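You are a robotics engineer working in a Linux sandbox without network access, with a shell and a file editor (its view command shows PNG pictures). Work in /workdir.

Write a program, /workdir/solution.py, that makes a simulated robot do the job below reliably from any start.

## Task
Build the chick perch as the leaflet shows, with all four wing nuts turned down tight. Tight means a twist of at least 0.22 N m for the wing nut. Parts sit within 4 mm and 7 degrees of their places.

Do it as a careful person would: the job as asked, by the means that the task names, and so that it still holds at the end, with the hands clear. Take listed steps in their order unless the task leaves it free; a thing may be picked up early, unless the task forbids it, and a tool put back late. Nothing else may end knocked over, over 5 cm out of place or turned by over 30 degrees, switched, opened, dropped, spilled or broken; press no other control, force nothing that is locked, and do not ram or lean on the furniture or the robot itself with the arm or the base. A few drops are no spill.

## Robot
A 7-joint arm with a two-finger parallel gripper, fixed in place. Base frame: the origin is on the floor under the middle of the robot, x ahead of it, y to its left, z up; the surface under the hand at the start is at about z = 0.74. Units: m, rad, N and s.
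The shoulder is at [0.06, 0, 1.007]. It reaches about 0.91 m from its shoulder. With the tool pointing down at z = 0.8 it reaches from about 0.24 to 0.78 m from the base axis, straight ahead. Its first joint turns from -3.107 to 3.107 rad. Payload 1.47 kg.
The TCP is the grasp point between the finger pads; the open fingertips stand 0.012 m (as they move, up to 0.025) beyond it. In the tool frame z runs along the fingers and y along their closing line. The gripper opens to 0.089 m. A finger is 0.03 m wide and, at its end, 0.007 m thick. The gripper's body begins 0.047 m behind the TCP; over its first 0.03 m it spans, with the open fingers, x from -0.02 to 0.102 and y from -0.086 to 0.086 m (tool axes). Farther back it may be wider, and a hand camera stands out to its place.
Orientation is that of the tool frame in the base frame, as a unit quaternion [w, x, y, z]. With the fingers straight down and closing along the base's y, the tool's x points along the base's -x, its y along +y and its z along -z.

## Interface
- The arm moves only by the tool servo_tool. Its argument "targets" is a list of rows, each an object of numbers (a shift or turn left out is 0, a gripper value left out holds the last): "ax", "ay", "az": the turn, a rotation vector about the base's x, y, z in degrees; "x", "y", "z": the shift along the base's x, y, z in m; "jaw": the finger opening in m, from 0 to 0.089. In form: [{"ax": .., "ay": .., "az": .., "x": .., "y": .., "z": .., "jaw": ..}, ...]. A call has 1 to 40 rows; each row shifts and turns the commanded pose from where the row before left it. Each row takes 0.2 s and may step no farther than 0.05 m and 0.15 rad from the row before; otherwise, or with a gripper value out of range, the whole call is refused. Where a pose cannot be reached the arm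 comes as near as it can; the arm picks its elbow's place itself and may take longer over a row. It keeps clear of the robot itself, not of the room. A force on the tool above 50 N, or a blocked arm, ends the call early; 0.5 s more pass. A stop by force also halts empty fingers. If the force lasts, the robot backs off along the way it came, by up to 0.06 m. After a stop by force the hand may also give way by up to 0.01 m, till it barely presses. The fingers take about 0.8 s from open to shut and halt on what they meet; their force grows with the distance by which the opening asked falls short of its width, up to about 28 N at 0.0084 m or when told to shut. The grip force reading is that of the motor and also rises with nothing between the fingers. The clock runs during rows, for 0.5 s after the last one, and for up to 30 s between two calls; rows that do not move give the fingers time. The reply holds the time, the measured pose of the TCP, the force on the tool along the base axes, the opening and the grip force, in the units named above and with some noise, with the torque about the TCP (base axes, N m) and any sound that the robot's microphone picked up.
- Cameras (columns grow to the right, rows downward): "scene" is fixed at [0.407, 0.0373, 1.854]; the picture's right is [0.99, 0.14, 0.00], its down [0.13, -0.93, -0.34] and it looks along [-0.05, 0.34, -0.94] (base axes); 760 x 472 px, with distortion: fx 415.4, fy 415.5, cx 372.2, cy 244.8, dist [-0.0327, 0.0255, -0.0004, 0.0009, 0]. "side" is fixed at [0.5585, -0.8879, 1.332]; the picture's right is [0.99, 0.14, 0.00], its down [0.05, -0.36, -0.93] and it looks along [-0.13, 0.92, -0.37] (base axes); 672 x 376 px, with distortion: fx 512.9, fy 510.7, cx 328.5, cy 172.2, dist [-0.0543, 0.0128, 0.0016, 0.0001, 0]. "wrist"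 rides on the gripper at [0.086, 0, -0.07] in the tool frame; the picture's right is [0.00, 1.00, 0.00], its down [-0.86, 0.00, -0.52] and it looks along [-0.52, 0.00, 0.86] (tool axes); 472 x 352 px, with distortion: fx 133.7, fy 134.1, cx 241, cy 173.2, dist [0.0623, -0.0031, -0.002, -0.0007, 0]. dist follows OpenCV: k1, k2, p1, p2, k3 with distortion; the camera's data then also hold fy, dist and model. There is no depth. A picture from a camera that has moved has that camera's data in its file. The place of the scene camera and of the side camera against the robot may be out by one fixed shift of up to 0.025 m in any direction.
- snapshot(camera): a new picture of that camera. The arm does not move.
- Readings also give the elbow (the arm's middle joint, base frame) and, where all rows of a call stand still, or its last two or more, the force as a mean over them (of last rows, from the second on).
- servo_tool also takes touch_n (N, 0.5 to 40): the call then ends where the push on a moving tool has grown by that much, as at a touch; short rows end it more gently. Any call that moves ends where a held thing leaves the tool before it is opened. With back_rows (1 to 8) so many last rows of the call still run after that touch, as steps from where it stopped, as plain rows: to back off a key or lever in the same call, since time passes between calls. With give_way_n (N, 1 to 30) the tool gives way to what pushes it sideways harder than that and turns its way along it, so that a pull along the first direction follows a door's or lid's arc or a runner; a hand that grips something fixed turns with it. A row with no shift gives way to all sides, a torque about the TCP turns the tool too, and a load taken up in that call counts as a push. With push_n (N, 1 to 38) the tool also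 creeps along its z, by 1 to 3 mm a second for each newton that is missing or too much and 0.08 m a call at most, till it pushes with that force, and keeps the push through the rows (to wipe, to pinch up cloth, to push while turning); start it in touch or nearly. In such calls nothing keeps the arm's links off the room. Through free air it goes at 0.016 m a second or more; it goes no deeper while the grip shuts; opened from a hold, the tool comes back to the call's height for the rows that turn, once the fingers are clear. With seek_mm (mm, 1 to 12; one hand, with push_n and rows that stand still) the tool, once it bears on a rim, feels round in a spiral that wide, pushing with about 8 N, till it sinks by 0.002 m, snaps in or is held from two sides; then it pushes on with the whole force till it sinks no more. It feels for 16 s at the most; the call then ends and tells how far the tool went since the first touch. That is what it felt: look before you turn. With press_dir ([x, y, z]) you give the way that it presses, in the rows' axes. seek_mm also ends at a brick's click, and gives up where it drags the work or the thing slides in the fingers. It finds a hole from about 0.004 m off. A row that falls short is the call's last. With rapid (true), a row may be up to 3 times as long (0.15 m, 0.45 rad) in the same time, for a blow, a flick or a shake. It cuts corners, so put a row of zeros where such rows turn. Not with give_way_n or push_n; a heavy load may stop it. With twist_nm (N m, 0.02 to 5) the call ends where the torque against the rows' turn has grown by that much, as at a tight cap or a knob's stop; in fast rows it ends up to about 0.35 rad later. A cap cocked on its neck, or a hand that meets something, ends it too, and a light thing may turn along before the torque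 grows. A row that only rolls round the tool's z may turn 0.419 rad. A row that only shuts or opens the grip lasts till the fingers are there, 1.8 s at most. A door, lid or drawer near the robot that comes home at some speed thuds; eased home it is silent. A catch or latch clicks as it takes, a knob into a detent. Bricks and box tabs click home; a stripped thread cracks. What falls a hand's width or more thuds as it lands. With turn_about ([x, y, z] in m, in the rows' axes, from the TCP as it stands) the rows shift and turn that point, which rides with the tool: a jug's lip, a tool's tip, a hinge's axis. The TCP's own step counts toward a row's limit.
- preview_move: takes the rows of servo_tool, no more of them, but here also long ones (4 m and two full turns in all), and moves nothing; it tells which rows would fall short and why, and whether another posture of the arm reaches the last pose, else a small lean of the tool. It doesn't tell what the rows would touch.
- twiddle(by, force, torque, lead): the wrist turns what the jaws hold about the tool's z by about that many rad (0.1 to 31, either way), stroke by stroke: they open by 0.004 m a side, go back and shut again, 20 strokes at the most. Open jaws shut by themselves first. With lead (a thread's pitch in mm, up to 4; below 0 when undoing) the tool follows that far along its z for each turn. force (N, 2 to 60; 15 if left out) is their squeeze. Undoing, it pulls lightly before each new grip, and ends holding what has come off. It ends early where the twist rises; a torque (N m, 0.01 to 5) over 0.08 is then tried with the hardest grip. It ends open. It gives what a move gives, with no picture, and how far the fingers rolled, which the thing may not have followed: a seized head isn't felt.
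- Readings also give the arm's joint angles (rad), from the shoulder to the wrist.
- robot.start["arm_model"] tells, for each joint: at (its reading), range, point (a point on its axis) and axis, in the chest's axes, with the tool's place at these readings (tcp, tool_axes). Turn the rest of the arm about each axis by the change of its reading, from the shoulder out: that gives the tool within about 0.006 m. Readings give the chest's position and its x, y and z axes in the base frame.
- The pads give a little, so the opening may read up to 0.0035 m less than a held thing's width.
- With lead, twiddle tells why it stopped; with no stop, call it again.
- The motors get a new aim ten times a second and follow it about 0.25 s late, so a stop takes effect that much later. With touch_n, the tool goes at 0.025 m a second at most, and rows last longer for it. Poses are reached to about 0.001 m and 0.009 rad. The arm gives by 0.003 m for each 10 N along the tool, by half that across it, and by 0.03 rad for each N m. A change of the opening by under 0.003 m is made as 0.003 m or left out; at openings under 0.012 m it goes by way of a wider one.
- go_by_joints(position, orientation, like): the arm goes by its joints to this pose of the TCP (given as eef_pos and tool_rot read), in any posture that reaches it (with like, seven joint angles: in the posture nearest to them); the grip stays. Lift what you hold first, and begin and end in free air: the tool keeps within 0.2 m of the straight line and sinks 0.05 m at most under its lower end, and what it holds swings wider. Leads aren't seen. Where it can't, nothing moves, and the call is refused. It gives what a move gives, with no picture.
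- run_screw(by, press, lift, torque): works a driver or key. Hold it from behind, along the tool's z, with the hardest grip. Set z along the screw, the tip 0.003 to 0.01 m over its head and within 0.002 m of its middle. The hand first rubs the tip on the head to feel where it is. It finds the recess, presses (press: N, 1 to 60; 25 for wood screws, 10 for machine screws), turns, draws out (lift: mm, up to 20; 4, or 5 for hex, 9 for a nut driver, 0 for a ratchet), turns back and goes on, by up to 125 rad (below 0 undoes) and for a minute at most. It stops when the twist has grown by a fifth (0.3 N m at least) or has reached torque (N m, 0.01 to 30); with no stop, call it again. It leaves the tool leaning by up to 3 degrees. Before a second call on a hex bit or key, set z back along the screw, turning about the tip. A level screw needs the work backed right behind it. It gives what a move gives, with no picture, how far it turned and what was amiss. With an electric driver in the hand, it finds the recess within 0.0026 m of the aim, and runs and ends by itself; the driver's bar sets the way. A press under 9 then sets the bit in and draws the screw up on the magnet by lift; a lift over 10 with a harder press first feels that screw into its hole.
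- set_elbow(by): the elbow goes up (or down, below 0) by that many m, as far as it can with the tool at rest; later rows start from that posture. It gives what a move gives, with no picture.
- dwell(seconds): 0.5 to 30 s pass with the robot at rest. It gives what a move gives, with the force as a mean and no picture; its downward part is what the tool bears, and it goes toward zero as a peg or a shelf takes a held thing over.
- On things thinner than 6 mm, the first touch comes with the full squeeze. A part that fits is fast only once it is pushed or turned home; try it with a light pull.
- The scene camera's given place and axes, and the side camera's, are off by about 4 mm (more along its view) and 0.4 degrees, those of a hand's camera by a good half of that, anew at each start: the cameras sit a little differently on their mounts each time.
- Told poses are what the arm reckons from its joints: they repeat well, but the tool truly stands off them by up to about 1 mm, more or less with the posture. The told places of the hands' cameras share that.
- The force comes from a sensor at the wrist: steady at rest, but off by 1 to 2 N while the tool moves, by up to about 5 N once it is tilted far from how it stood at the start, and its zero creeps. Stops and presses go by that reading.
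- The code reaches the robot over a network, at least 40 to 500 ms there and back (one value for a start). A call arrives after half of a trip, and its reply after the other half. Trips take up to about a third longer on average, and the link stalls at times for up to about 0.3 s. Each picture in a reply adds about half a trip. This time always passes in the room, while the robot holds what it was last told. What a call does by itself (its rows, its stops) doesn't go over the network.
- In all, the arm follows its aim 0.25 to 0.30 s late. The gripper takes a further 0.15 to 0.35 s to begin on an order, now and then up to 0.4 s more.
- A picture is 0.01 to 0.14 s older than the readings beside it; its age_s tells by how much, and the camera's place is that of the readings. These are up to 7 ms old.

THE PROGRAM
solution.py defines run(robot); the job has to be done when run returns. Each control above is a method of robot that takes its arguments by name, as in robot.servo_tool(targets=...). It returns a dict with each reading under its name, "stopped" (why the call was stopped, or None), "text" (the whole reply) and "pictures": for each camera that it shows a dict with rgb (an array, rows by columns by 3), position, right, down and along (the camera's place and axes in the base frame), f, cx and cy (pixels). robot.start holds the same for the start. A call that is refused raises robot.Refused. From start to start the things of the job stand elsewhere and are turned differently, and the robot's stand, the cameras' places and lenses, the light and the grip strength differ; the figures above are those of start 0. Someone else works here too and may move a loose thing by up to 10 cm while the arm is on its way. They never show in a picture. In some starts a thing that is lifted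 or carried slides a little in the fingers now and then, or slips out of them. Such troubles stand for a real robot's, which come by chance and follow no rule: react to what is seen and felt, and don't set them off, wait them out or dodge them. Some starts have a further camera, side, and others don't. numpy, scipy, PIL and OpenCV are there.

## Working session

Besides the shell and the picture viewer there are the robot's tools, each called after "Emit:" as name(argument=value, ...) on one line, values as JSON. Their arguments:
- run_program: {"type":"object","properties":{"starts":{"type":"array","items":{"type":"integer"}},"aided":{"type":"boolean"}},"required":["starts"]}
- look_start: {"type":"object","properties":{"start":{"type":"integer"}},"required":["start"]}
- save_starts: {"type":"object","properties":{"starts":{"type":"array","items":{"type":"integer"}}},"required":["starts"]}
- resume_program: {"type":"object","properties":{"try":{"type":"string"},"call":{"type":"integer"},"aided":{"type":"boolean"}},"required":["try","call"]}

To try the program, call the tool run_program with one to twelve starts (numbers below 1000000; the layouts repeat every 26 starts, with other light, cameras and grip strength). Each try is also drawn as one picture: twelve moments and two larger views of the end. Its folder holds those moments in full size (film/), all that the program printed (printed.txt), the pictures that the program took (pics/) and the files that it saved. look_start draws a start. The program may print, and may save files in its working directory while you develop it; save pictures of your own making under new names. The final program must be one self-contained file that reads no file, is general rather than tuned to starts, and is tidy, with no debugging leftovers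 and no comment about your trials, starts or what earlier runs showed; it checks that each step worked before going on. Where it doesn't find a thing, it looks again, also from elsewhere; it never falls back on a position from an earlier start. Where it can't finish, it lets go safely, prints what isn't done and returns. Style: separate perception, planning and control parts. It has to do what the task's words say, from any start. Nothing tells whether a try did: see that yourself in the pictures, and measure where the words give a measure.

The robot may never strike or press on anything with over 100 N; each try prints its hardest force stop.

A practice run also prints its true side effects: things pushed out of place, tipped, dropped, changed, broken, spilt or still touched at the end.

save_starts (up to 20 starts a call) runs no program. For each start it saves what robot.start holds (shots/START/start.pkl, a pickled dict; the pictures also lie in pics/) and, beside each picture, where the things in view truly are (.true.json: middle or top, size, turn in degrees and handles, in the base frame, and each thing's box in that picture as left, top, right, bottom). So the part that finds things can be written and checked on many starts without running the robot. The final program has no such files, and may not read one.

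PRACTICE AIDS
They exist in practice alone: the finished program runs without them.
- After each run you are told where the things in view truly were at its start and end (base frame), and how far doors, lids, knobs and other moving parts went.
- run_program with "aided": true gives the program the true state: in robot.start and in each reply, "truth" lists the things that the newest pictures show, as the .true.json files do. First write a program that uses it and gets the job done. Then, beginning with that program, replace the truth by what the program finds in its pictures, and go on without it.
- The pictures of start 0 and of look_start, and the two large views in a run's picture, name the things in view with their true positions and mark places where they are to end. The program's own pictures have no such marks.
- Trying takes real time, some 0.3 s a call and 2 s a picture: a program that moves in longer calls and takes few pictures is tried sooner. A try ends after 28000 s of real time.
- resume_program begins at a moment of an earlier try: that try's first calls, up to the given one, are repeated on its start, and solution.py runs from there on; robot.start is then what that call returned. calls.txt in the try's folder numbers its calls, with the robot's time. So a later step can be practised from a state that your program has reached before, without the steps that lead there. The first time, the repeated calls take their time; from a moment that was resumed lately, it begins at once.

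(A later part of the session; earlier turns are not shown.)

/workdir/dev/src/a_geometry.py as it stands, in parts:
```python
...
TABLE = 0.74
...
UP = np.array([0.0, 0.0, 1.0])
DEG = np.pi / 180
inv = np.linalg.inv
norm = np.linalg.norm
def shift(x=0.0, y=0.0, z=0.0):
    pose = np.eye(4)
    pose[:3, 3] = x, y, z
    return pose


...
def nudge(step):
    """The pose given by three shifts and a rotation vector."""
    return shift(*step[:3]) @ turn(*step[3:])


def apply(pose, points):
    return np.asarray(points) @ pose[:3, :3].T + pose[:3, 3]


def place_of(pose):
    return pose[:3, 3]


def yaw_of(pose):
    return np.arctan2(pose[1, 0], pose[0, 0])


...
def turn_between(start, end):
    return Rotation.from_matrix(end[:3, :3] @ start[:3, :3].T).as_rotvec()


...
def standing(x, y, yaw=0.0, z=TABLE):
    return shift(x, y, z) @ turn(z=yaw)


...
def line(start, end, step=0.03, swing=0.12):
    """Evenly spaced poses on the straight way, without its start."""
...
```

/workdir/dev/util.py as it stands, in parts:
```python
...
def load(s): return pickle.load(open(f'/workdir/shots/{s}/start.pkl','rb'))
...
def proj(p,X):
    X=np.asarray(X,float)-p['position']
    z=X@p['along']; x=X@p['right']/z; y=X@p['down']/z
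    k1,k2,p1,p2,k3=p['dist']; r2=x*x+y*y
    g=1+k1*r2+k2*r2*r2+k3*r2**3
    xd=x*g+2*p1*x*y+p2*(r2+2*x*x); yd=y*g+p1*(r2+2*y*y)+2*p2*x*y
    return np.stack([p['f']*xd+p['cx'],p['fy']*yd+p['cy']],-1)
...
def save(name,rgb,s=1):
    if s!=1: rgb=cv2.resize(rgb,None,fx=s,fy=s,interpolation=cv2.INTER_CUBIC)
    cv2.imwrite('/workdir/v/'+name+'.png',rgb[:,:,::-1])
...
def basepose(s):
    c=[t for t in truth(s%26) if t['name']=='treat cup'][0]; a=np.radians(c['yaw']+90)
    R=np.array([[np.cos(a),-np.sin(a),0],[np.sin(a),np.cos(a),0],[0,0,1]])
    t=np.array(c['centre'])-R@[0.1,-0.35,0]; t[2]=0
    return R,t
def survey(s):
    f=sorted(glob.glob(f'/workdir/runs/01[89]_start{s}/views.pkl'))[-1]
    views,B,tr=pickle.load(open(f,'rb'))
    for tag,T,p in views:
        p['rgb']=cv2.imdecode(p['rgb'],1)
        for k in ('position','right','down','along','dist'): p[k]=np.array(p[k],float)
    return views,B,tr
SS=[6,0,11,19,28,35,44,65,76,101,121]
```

View /workdir/v/a.png

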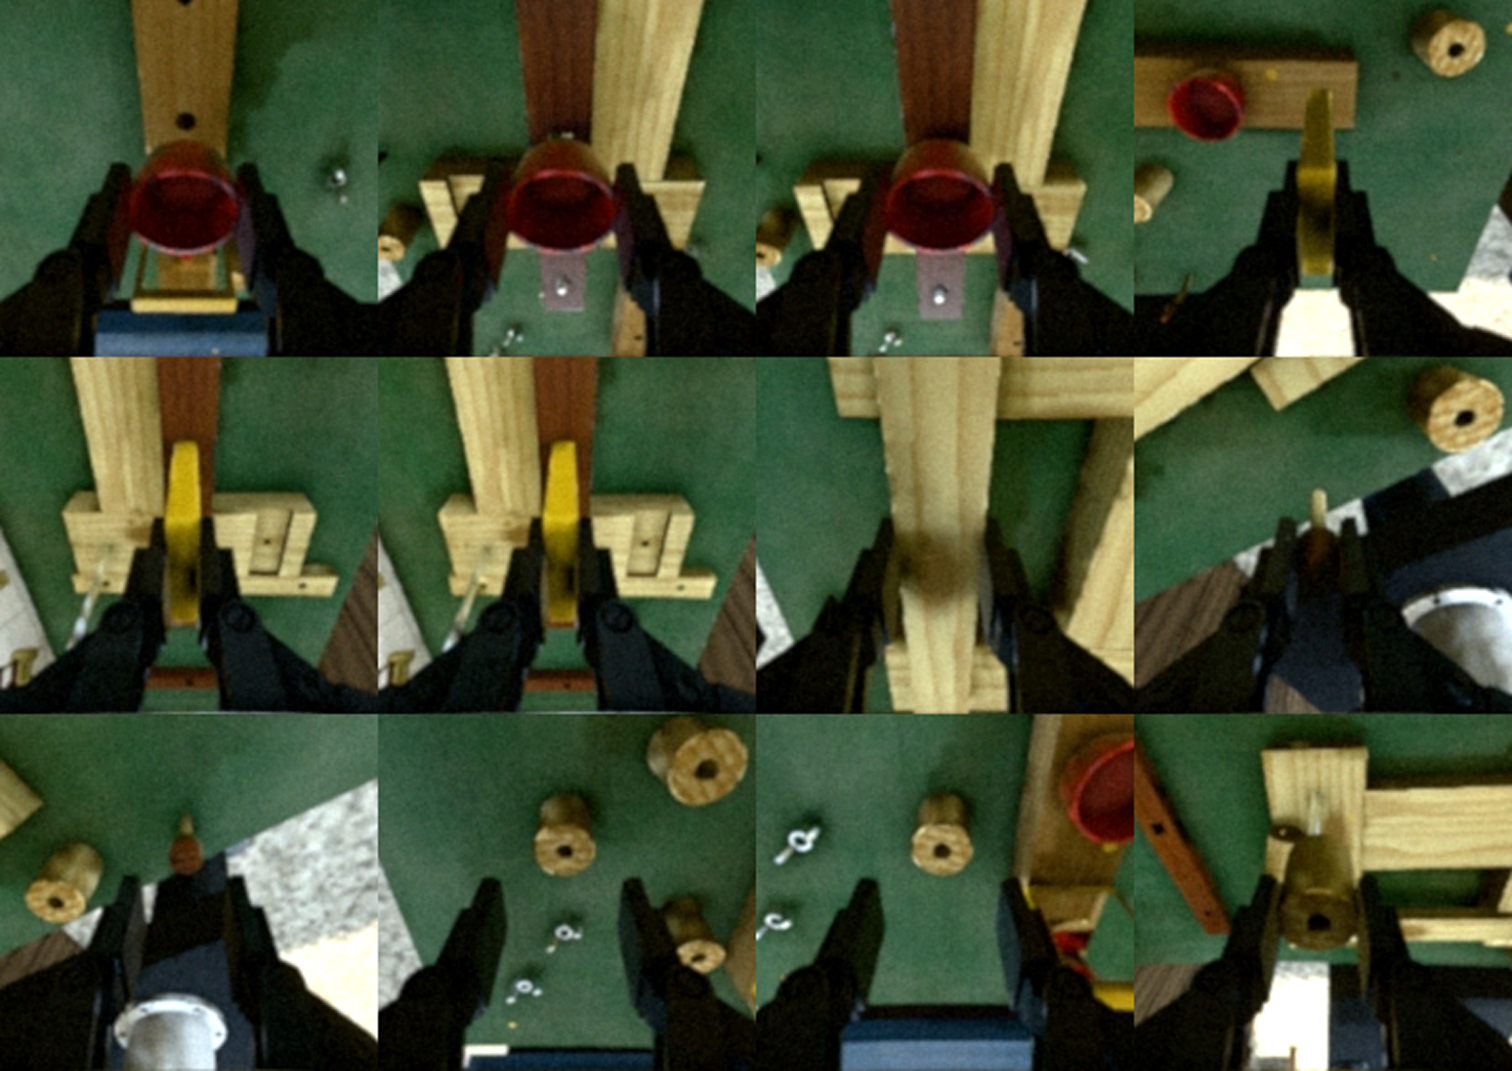

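```bash
cd /workdir/dev/src; cat > b_models.py <<'E'
# ======================================================================================
# Models: the kit and the hand
# ======================================================================================

Solid = namedtuple("Solid", "middle half round")
Patch = namedtuple("Patch", "height cue region")


def block(xs, ys, zs, round=False):
    low, high = np.min([xs, ys, zs], axis=1), np.max([xs, ys, zs], axis=1)
    return Solid((low + high) / 2, (high - low) / 2, round)


def distance_to(solid, points, grounded=False):
    """Signed distance of points from a solid; a grounded one reaches down without end."""
    offset = points - solid.middle
    over = np.abs(offset) - solid.half
    if grounded:
        over[..., 2] = offset[..., 2] - solid.half[2]
    if solid.round:
        over = np.stack([np.hypot(offset[..., 0], offset[..., 1]) - solid.half[0], over[..., 2]], -1)
    return norm(np.maximum(over, 0), axis=-1) + np.minimum(over.max(-1), 0)


def skin(solid, spacing):
    """Points all over a solid's surface."""
    grid = np.stack(np.meshgrid(*[np.linspace(-1, 1, int(np.ceil(2 * half / spacing)) + 1)
                                  for half in solid.half]), -1).reshape(-1, 3)
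    grid = grid[np.abs(grid).max(1) == 1]
    if solid.round:
        grid[:, :2] *= (np.abs(grid[:, :2]).max(1) / np.maximum(norm(grid[:, :2], axis=1), 1e-9))[:, None]
    return solid.middle + grid * solid.half


def circle(radius):
    """Outward and tangent unit vectors round a level circle."""
    angles = np.linspace(0, 2 * np.pi, int(max(12, radius / 0.0003)), endpoint=False)
    outward = np.stack([np.cos(angles), np.sin(angles), 0 * angles], 1)
    return outward, np.cross(UP, outward)


class Shape:
    """A kind of thing, with its foot at z = 0.

    blocks are boxes, lathes are (x, y, [(radius, z), ...]) from the bottom up, holes are (x, y, z, radius).
    patches tell how it looks from above, and period is the turn after which it looks the same (0: round).
    """

    def __init__(self, name, blocks=(), lathes=(), holes=(), patches=(), period=0.0):
        self.name, self.lathes, self.patches, self.period = name, lathes, patches, period
        self.solids = list(blocks)
        for x, y, profile in lathes:
            for (r0, z0), (r1, z1) in zip(profile, profile[1:]):
                if z1 > z0:
                    radius = (r0 + r1) / 2
                    self.solids.append(block((x - radius, x + radius), (y - radius, y + radius), (z0, z1), True))
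        self.skin = np.vstack([skin(solid, 0.008) for solid in self.solids])
        self.height = self.skin[:, 2].max()
        self.radius = norm(self.skin[:, :2], axis=1).max()
        self.creases = [edge for solid in blocks for edge in self.block_edges(solid)]
        for x, y, z, radius in holes:
            outward, tangent = circle(radius)
            self.creases.append(np.hstack([[x, y, z] + radius * outward, tangent, 0 * outward + UP]))

    def holds(self, points):
        return np.min([distance_to(solid, points) for solid in self.solids], axis=0) < 0

    def block_edges(self, solid):
        for axis in range(3):
            along, side, other = np.roll(np.eye(3), -axis, axis=0)
            count = int(max(2, solid.half[axis] / 0.0015))
            steps = ((np.arange(count) + 0.5) / count * 2 - 1)[:, None]
            for first in (side, -side):
                for second in (other, -other):
                    points = solid.middle + (first + second + steps * along) * solid.half
                    seam = self.holds(points + 2e-4 * (first - second)) | self.holds(points + 2e-4 * (second - first))
                    yield np.hstack([points, 0 * points + along, 0 * points + 0.3 * (first + second)])[~seam]

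    def outline(self, eye):
        """Rows of point, tangent and outward vector for the edges that may show from eye."""
        edges = list(self.creases)
        for x, y, profile in self.lathes:
            seen = eye - [x, y, 0]
            closed = np.array([(0, profile[0][1]), *profile, (0, profile[-1][1])], float)
            normals = np.diff(closed, axis=0)[:, ::-1] * [1, -1]
            normals /= norm(normals, axis=1, keepdims=True)
            for (radius, z), below, above in zip(profile, normals, normals[1:]):
                outward, tangent = circle(radius)
                points = radius * outward + z * UP
                facing = [((seen - points) * (n[0] * outward + n[1] * UP)).sum(1) > 0 for n in (below, above)]
                shows = (facing[0] != facing[1]) | (facing[0] & (below @ above < 0.5))
                edges.append(np.hstack([points + [x, y, 0], tangent, outward])[shows])
            for (r0, z0), (r1, z1) in zip(profile, profile[1:]):
                cosine = (r0 + (r1 - r0) * (seen[2] - z0) / (z1 - z0)) / norm(seen[:2]) if z1 > z0 else 1
                if abs(cosine) < 1:
                    count = int(max(1, (z1 - z0) / 0.002))
                    steps = (np.arange(count)[:, None] + 0.5) / count
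                    for angle in np.arctan2(seen[1], seen[0]) + np.arccos(cosine) * np.array([-1, 1]):
                        outward = np.array([np.cos(angle), np.sin(angle), 0])
                        way = (r1 - r0) * outward + (z1 - z0) * UP
                        points = [x, y, z0] + r0 * outward + steps * way
                        edges.append(np.hstack([points, 0 * points + way / norm(way), 0 * points + outward]))
        return np.vstack(edges)


def band(inner, outer):
    return lambda x, y: (np.hypot(x, y) >= inner) & (np.hypot(x, y) < outer)


def strips(x_near, x_far, y_near, y_far):
    """A rectangle with its mirror images about both axes."""
    return lambda x, y: (abs(x) >= x_near) & (abs(x) < x_far) & (abs(y) >= y_near) & (abs(y) < y_far)


def area(x_low, x_high, y_far):
    return lambda x, y: (x > x_low) & (x < x_high) & (abs(y) < y_far)


HOLE_Y = 0.125                          # bolts, peg holes and rail holes lie this far from the middle
NOTCH_X, FRONT_X, REAR_X = -0.085, 0.0, 0.085
NOTCH_Z, RUNNER_Z = 0.030, 0.038
RAIL_Z, SPACER_Z = 0.019, 0.045
BOLT_TOP = {FRONT_X: 0.1078, REAR_X: 0.1528}
STUB = 0.0165                           # of the cup and the mirror
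PEG_HEAD = 0.037                        # the head begins this far above the peg's tip


def rail(name, cue, holes):
    return Shape(name, [block((-0.165, 0.165), (-0.017, 0.017), (0, RAIL_Z))], period=np.pi,
                 holes=[(x, 0, RAIL_Z, 0.004) for x in holes],
                 patches=[Patch(RAIL_Z, cue, strips(0, 0.11, 0, 0.013)),
                          Patch(RAIL_Z, cue, strips(0.135, 0.16, 0, 0.013)),
                          Patch(RAIL_Z, "no " + cue, strips(0, 0.16, 0.021, 0.027)),
                          Patch(RAIL_Z, "no " + cue, strips(0.17, 0.18, 0, 0.013))])


BASE = Shape(
    "base", period=2 * np.pi,
    blocks=[block(xs, (side * 0.0805, side * 0.1695), (0, top)) for side in (-1, 1)
            for xs, top in (((-0.125, -0.103), RUNNER_Z), ((-0.103, -0.067), NOTCH_Z), ((-0.067, 0.125), RUNNER_Z))]
    + [block((-0.002, 0.087), (-0.0805, 0.0805), (0, RUNNER_Z))],
    lathes=[(x, y, [(0.003, RUNNER_Z), (0.003, top)]) for x, top in BOLT_TOP.items() for y in (-HOLE_Y, HOLE_Y)],
    holes=[(NOTCH_X, y, NOTCH_Z, 0.004) for y in (-HOLE_Y, HOLE_Y)],
    patches=[Patch(RUNNER_Z, "pale", strips(0, 0.12, 0.085, 0.165)),
             Patch(RUNNER_Z, "pale", area(0.003, 0.082, 0.08)),
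             Patch(RUNNER_Z, "no pale", area(-0.125, -0.008, 0.075)),
             Patch(RUNNER_Z, "no pale", area(0.093, 0.125, 0.075)),
             Patch(RUNNER_Z, "no pale", strips(0.13, 0.15, 0.085, 0.165))])
PALE_RAIL = rail("pale rail", "pale", (-HOLE_Y, HOLE_Y))
STAINED_RAIL = rail("stained rail", "stain", (-HOLE_Y, HOLE_Y))
SPACER = Shape(
    "spacer", lathes=[(0, 0, [(0.0175, 0), (0.0175, SPACER_Z)])], holes=[(0, 0, SPACER_Z, 0.0046)],
    patches=[Patch(SPACER_Z, "pale", band(0.007, 0.0155)), Patch(SPACER_Z, "no pale", band(0, 0.0035)),
             Patch(SPACER_Z, "no pale", band(0.021, 0.026))])
PEG = Shape(
    "peg", lathes=[(0, 0, [(0.004, 0), (0.004, PEG_HEAD), (0.0075, PEG_HEAD), (0.0095, 0.043), (0.0095, 0.049),
                           (0.0075, 0.055)])],
    patches=[Patch(0.051, "stain", band(0, 0.007)), Patch(0.051, "no stain", band(0.012, 0.017))])
NUT = Shape(
    "wing nut", period=np.pi, lathes=[(0, 0, [(0.009, 0), (0.007, 0.01)])],
    blocks=[block((side * 0.007, side * 0.0195), (-0.002, 0.002), (0.004, 0.021)) for side in (-1, 1)],
    patches=[Patch(0.0097, "shine", band(0.0042, 0.0066)), Patch(0.0097, "no shine", band(0, 0.0025)),
             Patch(0.0097, "cloth", strips(0, 0.006, 0.0095, 0.014)),
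             Patch(0.0185, "shine", strips(0.01, 0.018, 0, 0.0018)),
             Patch(0.0185, "no shine", strips(0.01, 0.02, 0.0035, 0.007))])
CUP = Shape(
    "cup", blocks=[block((-0.005, 0.005), (-0.005, 0.005), (0, STUB))],
    lathes=[(0, 0, [(0.019, STUB), (0.0203, 0.025), (0.0217, 0.034), (0.023, 0.043)])],
    patches=[Patch(0.04, "red", band(0, 0.02)), Patch(0.04, "no red", band(0.026, 0.032))])
MIRROR = Shape(
    "mirror", period=np.pi,
    blocks=[block((-0.028, 0.028), (-0.006, 0.006), (STUB, 0.087)), block((-0.005, 0.005), (-0.005, 0.005), (0, STUB))],
    patches=[Patch(0.087, "yellow", strips(0, 0.025, 0, 0.004)), Patch(0.087, "no yellow", strips(0, 0.025, 0.009, 0.015)),
             Patch(0.087, "no yellow", strips(0.031, 0.037, 0, 0.005))])
HOLDER = Shape("holder", [block((-0.026, 0.026), (-0.1, 0.138), (0, 0.04))])     # about the cup's socket
LEAFLET = Shape("leaflet", [block((0.225 + 0.025 * step, 0.5), (0.035, 0.475), (0, 0.045 * (step + 1)))
                            for step in range(6)])                               # about the base's middle
SOCKET_Z = 0.023                        # the cup's and the mirror's foot in the holder

WIDE_OPEN = 0.089
CAMERA_X = 0.085                        # how far the camera stands out along the tool's x


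def fingertip(gap):
    """How far the fingertips stand beyond the TCP; the fingers swing on a parallel linkage."""
    return np.sqrt(0.055 ** 2 - (gap / 2 - 0.009035) ** 2) - 0.02984


def finger_solids(gap):
    tip, face = fingertip(gap), gap / 2
    solids = []
    for side in (-1, 1):
        for half_x, inner, outer, near, far in ((0.016, 0, 0.0068, 0, 0.043), (0.009, 0, 0.0135, 0.009, 0.043),
                                                (0.009, -0.003, 0.026, 0.043, 0.056),
                                                (0.009, 0.005, 0.0415, 0.056, 0.08)):
            solids.append(block((-half_x, half_x), (side * (face + inner), side * (face + outer)),
                                (tip - near, tip - far)))
    return solids


BODY_SKIN = np.vstack([skin(solid, spacing) for solid, spacing in (
    (block((-0.03, 0.03), (-0.054, 0.054), (-0.047, -0.07)), 0.008),
    (block((-0.038, 0.038), (-0.054, 0.054), (-0.07, -0.15)), 0.02),
    (block((-0.06, -0.036), (-0.016, 0.016), (-0.083, -0.122)), 0.013),
    (block((0.072, 0.107), (-0.013, 0.013), (-0.064, -0.1)), 0.012),
    (block((0.035, 0.075), (-0.013, 0.013), (-0.085, -0.125)), 0.02),
    (block((-0.05, 0.05), (-0.05, 0.05), (-0.15, -0.3), True), 0.035))])


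def hand_skin(gap):
    return np.vstack([BODY_SKIN] + [skin(solid, 0.007) for solid in finger_solids(gap)])


class Thing:
    """One thing in the room. It is loose until it has been built in."""

    def __init__(self, shape, pose, loose=False):
        self.shape, self.pose, self.loose = shape, pose, loose

    @property
    def place(self):
        return place_of(self.pose)


E
cat > c_perception.py <<'E'
# ======================================================================================
# Perception
# ======================================================================================

Sighting = namedtuple("Sighting", "pose score")


def ramp(values, zero, one):
    return np.clip((values - zero) / (one - zero), 0, 1)


def sample(image, pixels, how=cv2.INTER_LINEAR):
    pixels = pixels.astype(np.float32)
    return cv2.remap(image, pixels[..., 0], pixels[..., 1], how, borderMode=cv2.BORDER_CONSTANT)


class View:
    """One picture of the hand's camera; mount corrects the camera's told place."""

    BODY_ROW = 268                      # below this row the gripper's body fills the picture

    def __init__(self, picture, tool, gap, mount):
        self.image = cv2.GaussianBlur(np.asarray(picture["rgb"], np.float32), (0, 0), 0.6)
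        self.focal = np.array([picture["f"], picture["fy"]])
        self.centre = np.array([picture["cx"], picture["cy"]])
        self.dist = np.array(picture["dist"], float)
        axes = np.stack([picture["right"], picture["down"], picture["along"]], 1)
        self.told = shift(*picture["position"])
        self.told[:3, :3] = Rotation.from_matrix(axes).as_matrix()
        self.camera = self.told @ mount
        self.tool = tool
        self.free = self.beside_hand(gap)
        self.cues = self.read_colours()

    def project(self, points, camera=None):
        camera = self.camera if camera is None else camera
        local = (points - place_of(camera)) @ camera[:3, :3]
        x, y = (local[..., axis] / np.maximum(local[..., 2], 1e-3) for axis in (0, 1))
        k1, k2, p1, p2 = self.dist[:4]
        square = np.minimum(x * x + y * y, 6)
        gain = 1 + k1 * square + k2 * square ** 2
        return np.stack([x * gain + 2 * p1 * x * y + p2 * (square + 2 * x * x),
                         y * gain + 2 * p2 * x * y + p1 * (square + 2 * y * y)], -1) * self.focal + self.centre

    def beside_hand(self, gap):
        """1 where the picture shows the room and 0 where it shows the hand."""
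        hand = np.zeros(self.image.shape[:2], np.uint8)
        for solid in finger_solids(gap):
            corners = self.project(apply(self.tool, skin(solid, 0.02)))
            cv2.fillConvexPoly(hand, cv2.convexHull(np.round(corners).astype(np.int32)), 1)
        hand[self.BODY_ROW:], hand[:3], hand[:, :3], hand[:, -3:] = 1, 1, 1, 1
        return 1 - cv2.dilate(hand, np.ones((5, 5), np.uint8))

    def read_colours(self):
        """How much each pixel looks like each material, judged against the table's green."""
        log = np.log(self.image + 4)
        colour = np.dstack([log[..., 0] - log[..., 1], log[..., 2] - log[..., 1], log[..., 1]])
        green = (colour[..., 0] < -0.15) & (colour[..., 1] < -0.08) & (self.image[..., 1] > 20) & (self.free > 0)
        red, blue, light = np.moveaxis(colour - np.median(colour[green if green.any() else self.free > 0], 0), 2, 0)
        ruddy = red - 0.3 * light
        cues = {"cloth": ramp(red, 0.3, 0.12),
                "pale": ramp(red, 0.2, 0.35) * ramp(ruddy, 0.7, 0.5) * ramp(light, -0.2, 0.3),
                "stain": ramp(ruddy, 0.5, 0.75) * ramp(red, 0.4, 0.55),
                "red": ramp(ruddy, 0.9, 1.3),
                "yellow": ramp(blue, -0.45, -0.8) * ramp(light, -0.1, 0.3) * ramp(red, 0.2, 0.35),
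                "shine": ramp(red + light, 0.0, 1.2) * ramp(red - 0.5 * blue, 0.5, 0.3)}
        return {name: np.round(255 * cue).astype(np.uint8) for name, cue in cues.items()}

    def find_edges(self, points, tangents, reach):
        """For points on a model's edges: the picture's edge within reach pixels, its normal and its contrast."""
        pixels = self.project(points)
        along = self.project(points + 1e-4 * tangents) - pixels
        along /= norm(along, axis=1, keepdims=True) + 1e-12
        across = along[:, ::-1] * [-1, 1]
        offsets = np.arange(-reach - 1.5, reach + 1.51, 0.5)
        lines = pixels[:, None] + offsets[:, None] * across[:, None]
        profile = sum(sample(self.image, lines + side * along[:, None], cv2.INTER_CUBIC) for side in (-0.7, 0.7)) / 2
        change = profile[:, 2:] - profile[:, :-2]
        slope, offsets = norm(change, axis=2), offsets[1:-1]
        peaks = (slope[:, 1:-1] >= slope[:, :-2]) & (slope[:, 1:-1] >= slope[:, 2:])
        best = np.argmax(peaks * slope[:, 1:-1] * np.exp(-0.5 * (offsets[1:-1] / reach) ** 2), 1) + 1
        rows = np.arange(len(points))
        before, top, after = (slope[rows, best + step] for step in (-1, 0, 1))
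        found = offsets[best] + np.clip(0.25 * (after - before) / np.maximum(2 * top - before - after, 1e-6), -1, 1)
        found += 0.15 * np.sign(change[rows, best].sum(1))          # blur spreads the brighter side
        contrast = top * peaks[rows, best - 1] / (norm(profile[rows, best + 1], axis=1) + 60)
        return pixels + found[:, None] * across, across, contrast


def from_above(views, cue, height, xs, ys):
    """A cue mapped onto a level plane, each spot taken from the views that look most steeply down on it."""
    total, weights = np.zeros((2, len(ys), len(xs)), np.float32)
    for view in views:
        eye = place_of(view.camera) - height * UP
        columns, rows = (np.flatnonzero(abs(axis - at) < 1.1 * eye[2]) for axis, at in ((xs, eye[0]), (ys, eye[1])))
        if len(columns) and len(rows):
            x, y = np.meshgrid(xs[columns], ys[rows])
            pixels = view.project(np.dstack([x, y, 0 * x + height]))
            square = (x - eye[0]) ** 2 + (y - eye[1]) ** 2 + eye[2] ** 2
            weight = sample(view.free, pixels, cv2.INTER_NEAREST) * (eye[2] ** 2 / square) ** 6 / square
            total[np.ix_(rows, columns)] += weight * sample(view.cues[cue], pixels) / 255
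            weights[np.ix_(rows, columns)] += weight
    return total / np.maximum(weights, 1e-9)


def spot(shape, views, middle, span, foot=TABLE, cell=0.002, most=1):
    """The places within span of middle that look most like a standing shape, the likeliest first."""
    margin = int((shape.radius + 0.018) / cell)
    steps = np.arange(-int(span / cell) - margin, int(span / cell) + margin + 1) * cell
    xs, ys = middle[0] + steps, middle[1] + steps
    maps = {key: from_above(views, key[1], foot + key[0], xs, ys)
            for key in {(patch.height, patch.cue.split()[-1]) for patch in shape.patches}}
    x, y = np.meshgrid(*[np.arange(-margin, margin + 1) * cell] * 2)
    best, yaws = np.zeros((2, len(steps) - 2 * margin, len(steps) - 2 * margin))
    for yaw in np.arange(0, max(shape.period, 1e-6), np.clip(2.5 * cell / shape.radius, 2 * DEG, 12 * DEG)):
        along, across = x * np.cos(yaw) + y * np.sin(yaw), y * np.cos(yaw) - x * np.sin(yaw)
        score = 1
        for patch in shape.patches:
            region = patch.region(along, across).astype(np.float32)
            share = cv2.matchTemplate(maps[patch.height, patch.cue.split()[-1]], region / region.sum(), cv2.TM_CCORR)
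            score = score * (1 - share if patch.cue.startswith("no ") else share)
        yaws[score > best] = yaw
        best = np.maximum(best, score)
    sightings = []
    smooth = cv2.GaussianBlur(best, (0, 0), 1.5)
    rows, columns = np.nonzero(smooth == ndimage.maximum_filter(smooth, int(0.015 / cell) | 1))
    for index in np.argsort(-smooth[rows, columns])[:most]:
        row, column = rows[index], columns[index]
        pose = standing(xs[column + margin], ys[row + margin], yaws[row, column], foot)
        sightings.append(Sighting(pose, best[max(row - 1, 0):row + 2, max(column - 1, 0):column + 2].max()))
    return sightings


def hidden(points, eye, things):
    """Which of the points cannot be seen from eye for the things in between."""
    covered = np.zeros(len(points), bool)
    for shape, pose in things:
        start = apply(inv(pose), points)
        way = apply(inv(pose), eye) - start
        way[abs(way) < 1e-9] = 1e-9
        for solid in shape.solids:
            near, far = (solid.middle - solid.half - start) / way, (solid.middle + solid.half - start) / way
            enter, leave = np.minimum(near, far).max(1), np.maximum(near, far).min(1)
            if solid.round:
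                offset, square = (start - solid.middle)[:, :2], (way[:, :2] ** 2).sum(1)
                closest = -(offset * way[:, :2]).sum(1) / square
                miss = ((offset + closest[:, None] * way[:, :2]) ** 2).sum(1)
                half = np.sqrt(np.maximum(solid.half[0] ** 2 - miss, 0) / square)
                enter, leave = np.maximum(enter, closest - half), np.minimum(leave, closest + half)
            covered |= np.maximum(enter, 0) < np.minimum(leave, 1)
    return covered


def match_edges(shape, pose, view, others, reach):
    """The shape's edge points that show in a view, with the picture's edges next to them."""
    eye = place_of(view.camera)
    outline = shape.outline(apply(inv(pose), eye))
    points = apply(pose, outline[:, :3])
    tangents, outward = outline[:, 3:6] @ pose[:3, :3].T, outline[:, 6:] @ pose[:3, :3].T
    shows = (sample(view.free, view.project(points)[None], cv2.INTER_NEAREST)[0] > 0) & (points[:, 2] > TABLE + 0.005)
    shows &= ((points - eye) @ view.camera[:3, 2] > 0.03) & (norm((points - eye)[:, :2], axis=1) < 0.26)
    shows[shows] = ~hidden((points + 0.001 * outward)[shows], eye, [(shape, pose), *others])
    return (points[shows], *view.find_edges(points[shows], tangents[shows], reach)) if shows.any() else None


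def fit(shape, pose, views, things, spread, reaches=(4, 3, 2, 1.5), pivot=None, calibrate=False):
    """Moves a pose until the shape's edges lie on the pictures' edges.

    spread is how far the pose may be out, as three shifts and three turns about pivot (by default its own frame).
    Gives a Sighting, whose score is the share of the outline that was matched.
    With calibrate, the camera's mount is fitted too and the views are corrected.
    """
    pivot = pose if pivot is None else pivot
    others = [(thing.shape, thing.pose) for thing in things
              if norm((thing.place - place_of(pose))[:2]) < thing.shape.radius + shape.radius + 0.1]
    spread = np.array([*spread, *([0.004] * 3 + [0.01] * 3 if calibrate else [])]) + 1e-7
    values, score = np.zeros(len(spread)), 0.0

    def motion(trial):
        return pivot @ nudge(trial[:6]) @ inv(pivot)

    def misses(trial, view, points, edges, normals):
        camera = view.told @ nudge(trial[6:]) if calibrate else view.camera
        return ((view.project(apply(motion(trial), points), camera) - edges) * normals).sum(1)

    for reach in reaches:
        rows = []
        for view in views:
            match = match_edges(shape, motion(values) @ pose, view, others, reach)
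            if match:
                seen = (view, apply(inv(motion(values)), match[0]), match[1], match[2])
                miss = misses(values, *seen)
                slopes = [(misses(values + step, *seen) - miss) / 1e-6 for step in 1e-6 * np.eye(len(values))]
                rows.append(np.stack([miss, match[3], *slopes], 1))
        if not rows:
            return Sighting(pose, 0.0)
        rows = np.vstack(rows)
        miss, strength, slopes = rows[:, 0], np.clip(rows[:, 1] / 0.12, 0, 1) ** 2, rows[:, 2:]
        step = np.zeros(len(values))
        for _ in range(6):
            weights = strength / (1 + ((miss + slopes @ step) / (0.35 * reach)) ** 2) ** 2
            step = -np.linalg.solve(slopes.T @ (slopes * weights[:, None]) + np.diag(spread ** -2),
                                    slopes.T @ (weights * miss) + values / spread ** 2)
        values += step
        score = np.mean(strength * (abs(miss + slopes @ step) < 0.7))
        if calibrate:
            for view in views:
                view.camera = view.told @ nudge(values[6:])
    return Sighting(motion(values) @ pose, score)


E
cd ..; cat > build.sh <<'E'
#!/bin/bash
cd /workdir/dev; cat src/[a-z]_*.py > sol.py
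E
chmod +x build.sh; ./build.sh; cat > ev1.py <<'E'
from util import survey,SS,save
from sol import *
import time,pickle
np.set_printoptions(precision=2,suppress=True,linewidth=200)
out={}
for s in SS:
    t0=time.time(); D,B,tr=survey(s)
    V=[View(p,T,0.089,np.eye(4)) for tag,T,p in D]; t1=time.time()
    c=spot(BASE,V[:5],[0.35,0.2],0.55,cell=0.005,most=2); t2=time.time()
    e=inv(B)@c[0].pose
    f=fit(BASE,c[0].pose,V[:5],[],[.01,.01,0,0,0,.05],(5,4,3,2))
    f=fit(BASE,f.pose,V[5:],[],[.01,.01,.001,0,0,.05],(5,4,3,2,1.5,1.5),calibrate=True); t3=time.time()
    m=inv(V[5].told)@V[5].camera; e2=inv(B)@f.pose
    g=fit(BASE,f.pose,V[5:11],[],[.01,.01,.001,0,0,.05],(5,4,3,2,1.5,1.5),calibrate=True); m2=inv(V[5].told)@V[5].camera
    print(s,np.array([k.score for k in c]),place_of(e)[:2]*1e3,round(yaw_of(e)/DEG,1),'fit',round(f.score,2),place_of(e2)*1e3,round(yaw_of(e2)/DEG,2),'mount',place_of(m)*1e3,turn_between(np.eye(4),m)/DEG,'d',(place_of(m2)-place_of(m))*1e3,turn_between(m,m2)/DEG,np.array([t1-t0,t2-t1,t3-t2]))
    out[s]=(m,f.pose)
pickle.dump(out,open('cal.pkl','wb'))
E
python3 ev1.py
```

```text
6 [0.98 0.35] [0. 0.] 0.0 fit 0.72 [-0.2  -1.08 -0.11] -0.01 mount [ 2.44  0.51 -2.21] [-0.15 -0.09 -0.08] d [-0.05 -0.   -0.  ] [0.01 0.01 0.01] [0.27 0.44 0.54]
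0 [0.97 0.39] [4.54 2.85] -0.8 fit 0.71 [-0.17  0.14  0.42] 0.0 mount [-0.32  0.8   4.29] [-0.05  0.26  0.15] d [0.43 0.36 0.13] [ 0.08 -0.14  0.21] [0.33 0.43 0.53]
11 [0.95 0.3 ] [ 0.3 -1.4] -0.8 fit 0.67 [0.34 0.12 0.18] -0.04 mount [-2.04 -1.51 -3.05] [-0.01 -0.06 -0.14] d [-0.26  0.46 -0.01] [ 0.08  0.07 -0.09] [0.25 0.44 0.56]
19 [0.98 0.32] [0. 0.] 0.0 fit 0.76 [-1.75  0.43  0.01] 0.01 mount [0.9  0.15 0.68] [-0.11 -0.08  0.07] d [ 0.48  0.31 -0.04] [ 0.05 -0.12  0.1 ] [0.26 0.44 0.52]
28 [0.97 0.34] [ 1.01 -0.69] -0.8 fit 0.68 [0.2  0.48 0.2 ] -0.05 mount [-0.82  1.79 -1.71] [ 0.06 -0.23  0.09] d [-0.27 -0.12 -0.14] [-0.03  0.12 -0.23] [0.25 0.43 0.53]
35 [0.97 0.32] [5. 0.] 0.0 fit 0.75 [-0.53 -0.33 -0.17] -0.03 mount [1.72 3.6  1.49] [ 0.   -0.14  0.31] d [-0.19  0.32 -0.23] [ 0.03  0.12 -0.29] [0.24 0.43 0.56]
44 [0.97 0.34] [ 1.01 -0.69] -0.8 fit 0.75 [-0.38  0.93  0.32] -0.01 mount [ 0.52 -2.09  3.26] [-0.09  0.03 -0.18] d [-0.09  0.08  0.03] [ 0.02  0.03 -0.01] [0.25 0.43 0.54]
65 [0.95 0.34] [5. 0.] 0.0 fit 0.71 [ 0.55 -0.1   0.05] 0.0 mount [0.96 0.51 0.99] [-0.19 -0.2  -0.12] d [0.25 0.29 0.1 ] [ 0.06 -0.02 -0.07] [0.25 0.44 0.55]
76 [0.86 0.42] [5. 0.] 0.0 fit 0.66 [-0.27  0.59  0.58] -0.01 mount [-0.31  0.87  4.56] [-0.07 -0.19 -0.12] d [ 0.22 -0.02 -0.03] [-0.01 -0.02 -0.03] [0.24 0.43 0.52]
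101 [0.95 0.35] [ 0.3 -1.4] -0.8 fit 0.72 [-1.3   0.42  0.27] 0.01 mount [ 1.14  1.13 -4.16] [-0.33 -0.07 -0.24] d [-0.06  0.33 -0.1 ] [ 0.05  0.04 -0.09] [0.25 0.42 0.55]
121 [0.94 0.36] [ 1.01 -2.1 ] -0.8 fit 0.7 [ 0.66 -0.78 -0.03] -0.07 mount [-3.01 -0.89 -1.89] [-0.16 -0.09  0.09] d [0.71 0.53 0.18] [ 0.11 -0.17  0.18] [0.25 0.44 0.55]
```

```bash
cd /workdir/dev; cat > ev2.py <<'E'
from util import survey,SS,save
from sol import *
import time,pickle
np.set_printoptions(precision=2,suppress=True,linewidth=220)
cal=pickle.load(open('cal.pkl','rb'))
N={'pale rail':(PALE_RAIL,1),'stained rail':(STAINED_RAIL,2),'round spacer':(SPACER,6),'wooden peg':(PEG,2),'wing nut':(NUT,4),'treat cup':(CUP,1),'small mirror':(MIRROR,1)}
res={n:[] for n in N}
for s in SS:
    D,B,tr=survey(s); m,Bf=cal[s]
    V=[View(p,T,0.089,m) for tag,T,p in D][5:]
    for n,(sh,k) in N.items():
        t0=time.time(); foot=TABLE+(SOCKET_Z if sh in (CUP,MIRROR) else 0)
        c=spot(sh,V,place_of(Bf),0.7,foot,cell=0.003 if 'rail' in n else 0.0015 if sh is NUT else 0.002,most=k+12)
        T=[np.array(t['centre']) for t in tr if t['name']==n]
        keep=[]
        for q in c:
            if all(norm(place_of(q.pose)-place_of(o.pose))>0.03 for o in keep): keep.append(q)
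        err=[min(norm((place_of(q.pose)-t)[:2]) for t in T)*1e3 for q in keep]
        good=[q.score for q,e in zip(keep,err) if e<7]; bad=[(q.score,apply(inv(B),place_of(q.pose))[:2]) for q,e in zip(keep,err) if e>=7]
        if sh is NUT: good.append(bad.pop(0)[0])
        res[n].append(f"{s}:{len(good)} {min(good+[9]):.2f}/{bad[0][0]:.2f} e{max([e for e in err if e<7]+[0]):.0f}"+(str(bad[0][1]) if bad[0][0]>0.6*min(good+[9]) else ''))
    print(round(time.time()-t0,1),end=' ')
print()
for n in N: print(n,' | '.join(res[n]))
E
time python3 ev2.py
```

```text
0.3 0.2 0.2 0.2 0.2 0.2 0.2 0.2 0.2 0.2 0.2 
pale rail 6:1 0.99/0.48 e0 | 0:1 0.98/0.37 e1 | 11:1 0.94/0.38 e0 | 19:1 0.97/0.36 e1 | 28:1 0.97/0.43 e1 | 35:1 0.95/0.30 e3 | 44:1 0.98/0.48 e1 | 65:1 0.96/0.66 e2[0.29 0.18] | 76:1 0.89/0.44 e1 | 101:1 0.98/0.34 e1 | 121:1 0.94/0.47 e1
stained rail 6:2 0.48/0.48 e2[0.01 0.44] | 0:2 0.96/0.32 e1 | 11:2 0.65/0.59 e6[ 0.02 -0.65] | 19:2 0.93/0.31 e2 | 28:2 0.49/0.47 e1[-0.03  0.42] | 35:2 0.46/0.45 e2[-0.09  0.43] | 44:2 0.46/0.45 e2[-0.07  0.45] | 65:2 0.82/0.26 e7 | 76:2 0.91/0.41 e1 | 101:2 0.68/0.50 e6[ 0.01 -0.65] | 121:2 0.92/0.45 e3
round spacer 6:6 0.85/0.32 e3 | 0:6 0.72/0.34 e2 | 11:6 0.80/0.37 e1 | 19:6 0.84/0.38 e2 | 28:6 0.88/0.35 e2 | 35:6 0.76/0.36 e3 | 44:6 0.87/0.35 e1 | 65:6 0.63/0.38 e2[0.29 0.15] | 76:6 0.59/0.39 e2[0.29 0.32] | 101:6 0.83/0.42 e2 | 121:6 0.80/0.37 e2
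wooden peg 6:2 0.90/0.76 e2[-0.34  0.16] | 0:1 0.96/0.85 e1[ 0.08 -0.18] | 11:2 0.93/0.74 e1[-0.14 -0.64] | 19:2 0.95/0.76 e2[-0.32 -0.3 ] | 28:2 0.64/0.81 e3[-0.13 -0.61] | 35:2 0.99/0.73 e1[ 0.08 -0.61] | 44:2 0.95/0.81 e1[-0.13 -0.61] | 65:1 0.98/0.74 e2[ 0.   -0.64] | 76:2 0.77/0.77 e2[-0.31  0.21] | 101:2 0.94/0.79 e2[0.07 0.38] | 121:2 0.98/0.79 e3[ 0.09 -0.61]
wing nut 6:4 0.45/0.10 e2 | 0:4 0.35/0.13 e1 | 11:4 0.38/0.14 e2 | 19:4 0.44/0.10 e2 | 28:4 0.38/0.17 e1 | 35:4 0.37/0.08 e1 | 44:4 0.47/0.09 e1 | 65:4 0.11/0.08 e2[-0.07 -0.61] | 76:4 0.25/0.11 e0 | 101:4 0.37/0.08 e1 | 121:4 0.46/0.09 e2
treat cup 6:1 0.92/0.49 e2 | 0:1 0.82/0.51 e1[-0.31  0.19] | 11:1 0.86/0.58 e1[-0.03 -0.62] | 19:1 0.89/0.57 e0[ 0.05 -0.62] | 28:1 0.86/0.51 e2 | 35:1 0.95/0.29 e1 | 44:1 0.91/0.68 e2[-0.04 -0.62] | 65:1 0.87/0.53 e1[0.11 0.51] | 76:1 0.74/0.68 e1[-0.1   0.45] | 101:1 0.86/0.67 e2[-0.32  0.02] | 121:1 0.79/0.61 e2[-0.03 -0.62]
small mirror 6:1 0.96/0.11 e2 | 0:1 0.95/0.10 e2 | 11:1 0.94/0.15 e1 | 19:1 0.97/0.09 e2 | 28:1 0.94/0.07 e1 | 35:1 0.99/0.05 e1 | 44:1 0.94/0.01 e2 | 65:1 0.99/0.07 e1 | 76:1 0.96/0.11 e0 | 101:1 0.94/0.01 e1 | 121:1 0.93/0.15 e3
real	0m38.039s
user	0m38.285s
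sys	0m0.459s
```

```bash
cd /workdir/dev; cat > vis.py <<'E'
from util import survey,SS,save,loadpic
from sol import *
import pickle
def mosaic(V,z,B,xr,yr,cell):
    for v in V:
        for k in range(3): v.cues['c%d'%k]=np.clip(v.image[...,k],0,255).astype(np.uint8)
    c=apply(B,[np.mean(xr),np.mean(yr),0]); R=np.hypot(xr[1]-xr[0],yr[1]-yr[0])/2; st=np.arange(-R,R,cell)
    im=np.dstack([from_above(V,'c%d'%k,z,c[0]+st,c[1]+st) for k in range(3)])*255
    X,Y=np.meshgrid(np.arange(xr[1],xr[0],-cell),np.arange(yr[1],yr[0],-cell),indexing='ij'); P=apply(B,np.dstack([X,Y,0*X]))
    return np.clip(sample(im.astype(np.float32),(P[...,:2]-c[:2]+R)/cell)*1.3,0,255).astype(np.uint8)
def crop(v,P,w=60,s=5,pts=None):
    c=v.project(np.array(P))-w/2
    im=cv2.warpAffine(np.clip(v.image*1.3,0,255).astype(np.uint8),np.array([[s,0,-c[0]*s],[0,s,-c[1]*s]],float),(w*s,w*s),flags=cv2.INTER_CUBIC)
    if pts is not None:
        for u in v.project(pts): cv2.circle(im,tuple(((u-c)*s).round().astype(int)),1,(255,0,255),-1)
    return im
def grid(ims,n):
    while len(ims)%n: ims.append(ims[0]*0)
    return np.vstack([np.hstack(ims[i:i+n]) for i in range(0,len(ims),n)])
E
cat > t.py <<'E'
from vis import *
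cal=pickle.load(open('cal.pkl','rb')); ims=[]; cr=[]
for s in (6,11,65,0):
    D,B,tr=survey(s); V=[View(p,T,0.089,cal[s][0]) for tag,T,p in D][5:]
    ims.append(mosaic(V,0.759,B,(-0.3,0.4),(-0.7,0.7),0.002))
    if s in (65,0):
        c=[t['centre'] for t in tr if t['name']=='wooden peg'][0]
        for v in sorted(V,key=lambda v:norm(place_of(v.camera)-c))[:5]: cr.append(crop(v,c,56,5))
save('a',np.vstack([grid(ims,2)[:,:1400],grid(cr,5)]))
E
python3 t.py
```

```text
(no output)
```

View /workdir/v/a.png

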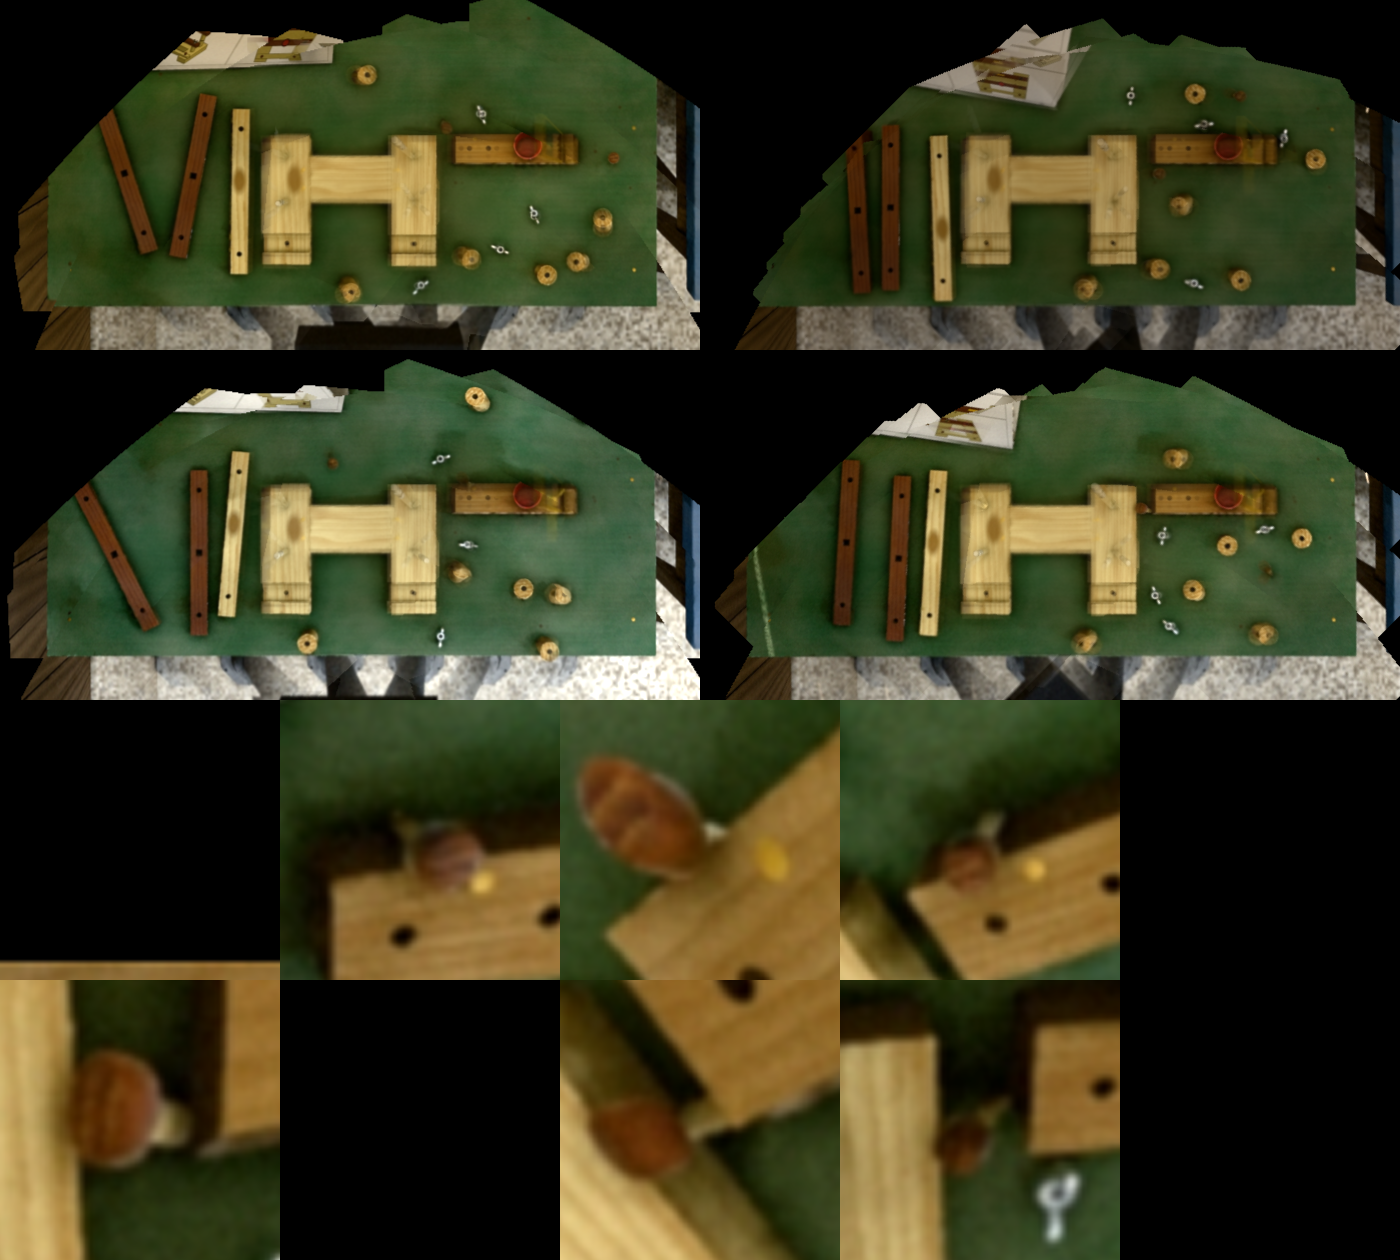

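```bash
cd /workdir/dev; cat > t.py <<'E'
from util import *
ims=[]
for s in range(26):
    R,t=basepose(s); d=load(s)['pictures']; p=d['scene'] if d['scene']['rgb'].mean()<240 else d.get('side',d['wrist'])
    for k in ('position','right','down','along','dist'): p[k]=np.array(p[k],float)
    X,Y=np.meshgrid(np.arange(0.55,-0.05,-0.004),np.arange(0.7,-0.3,-0.004),indexing='ij')
    uv=proj(p,np.dstack([X,Y,0*X+0.74])@R.T+t).astype(np.float32); im=cv2.remap(p['rgb'],uv[...,0],uv[...,1],cv2.INTER_LINEAR)
    cv2.line(im,(58,80),(165,80),(255,0,255),1); cv2.putText(im,str(s),(2,14),0,0.5,(255,255,0)); ims.append(im)
ims+=[ims[0]*0]*4
save('a',np.vstack([np.hstack(ims[i:i+6]) for i in range(0,30,6)]))
E
python3 t.py
```

```text
(no output)
```

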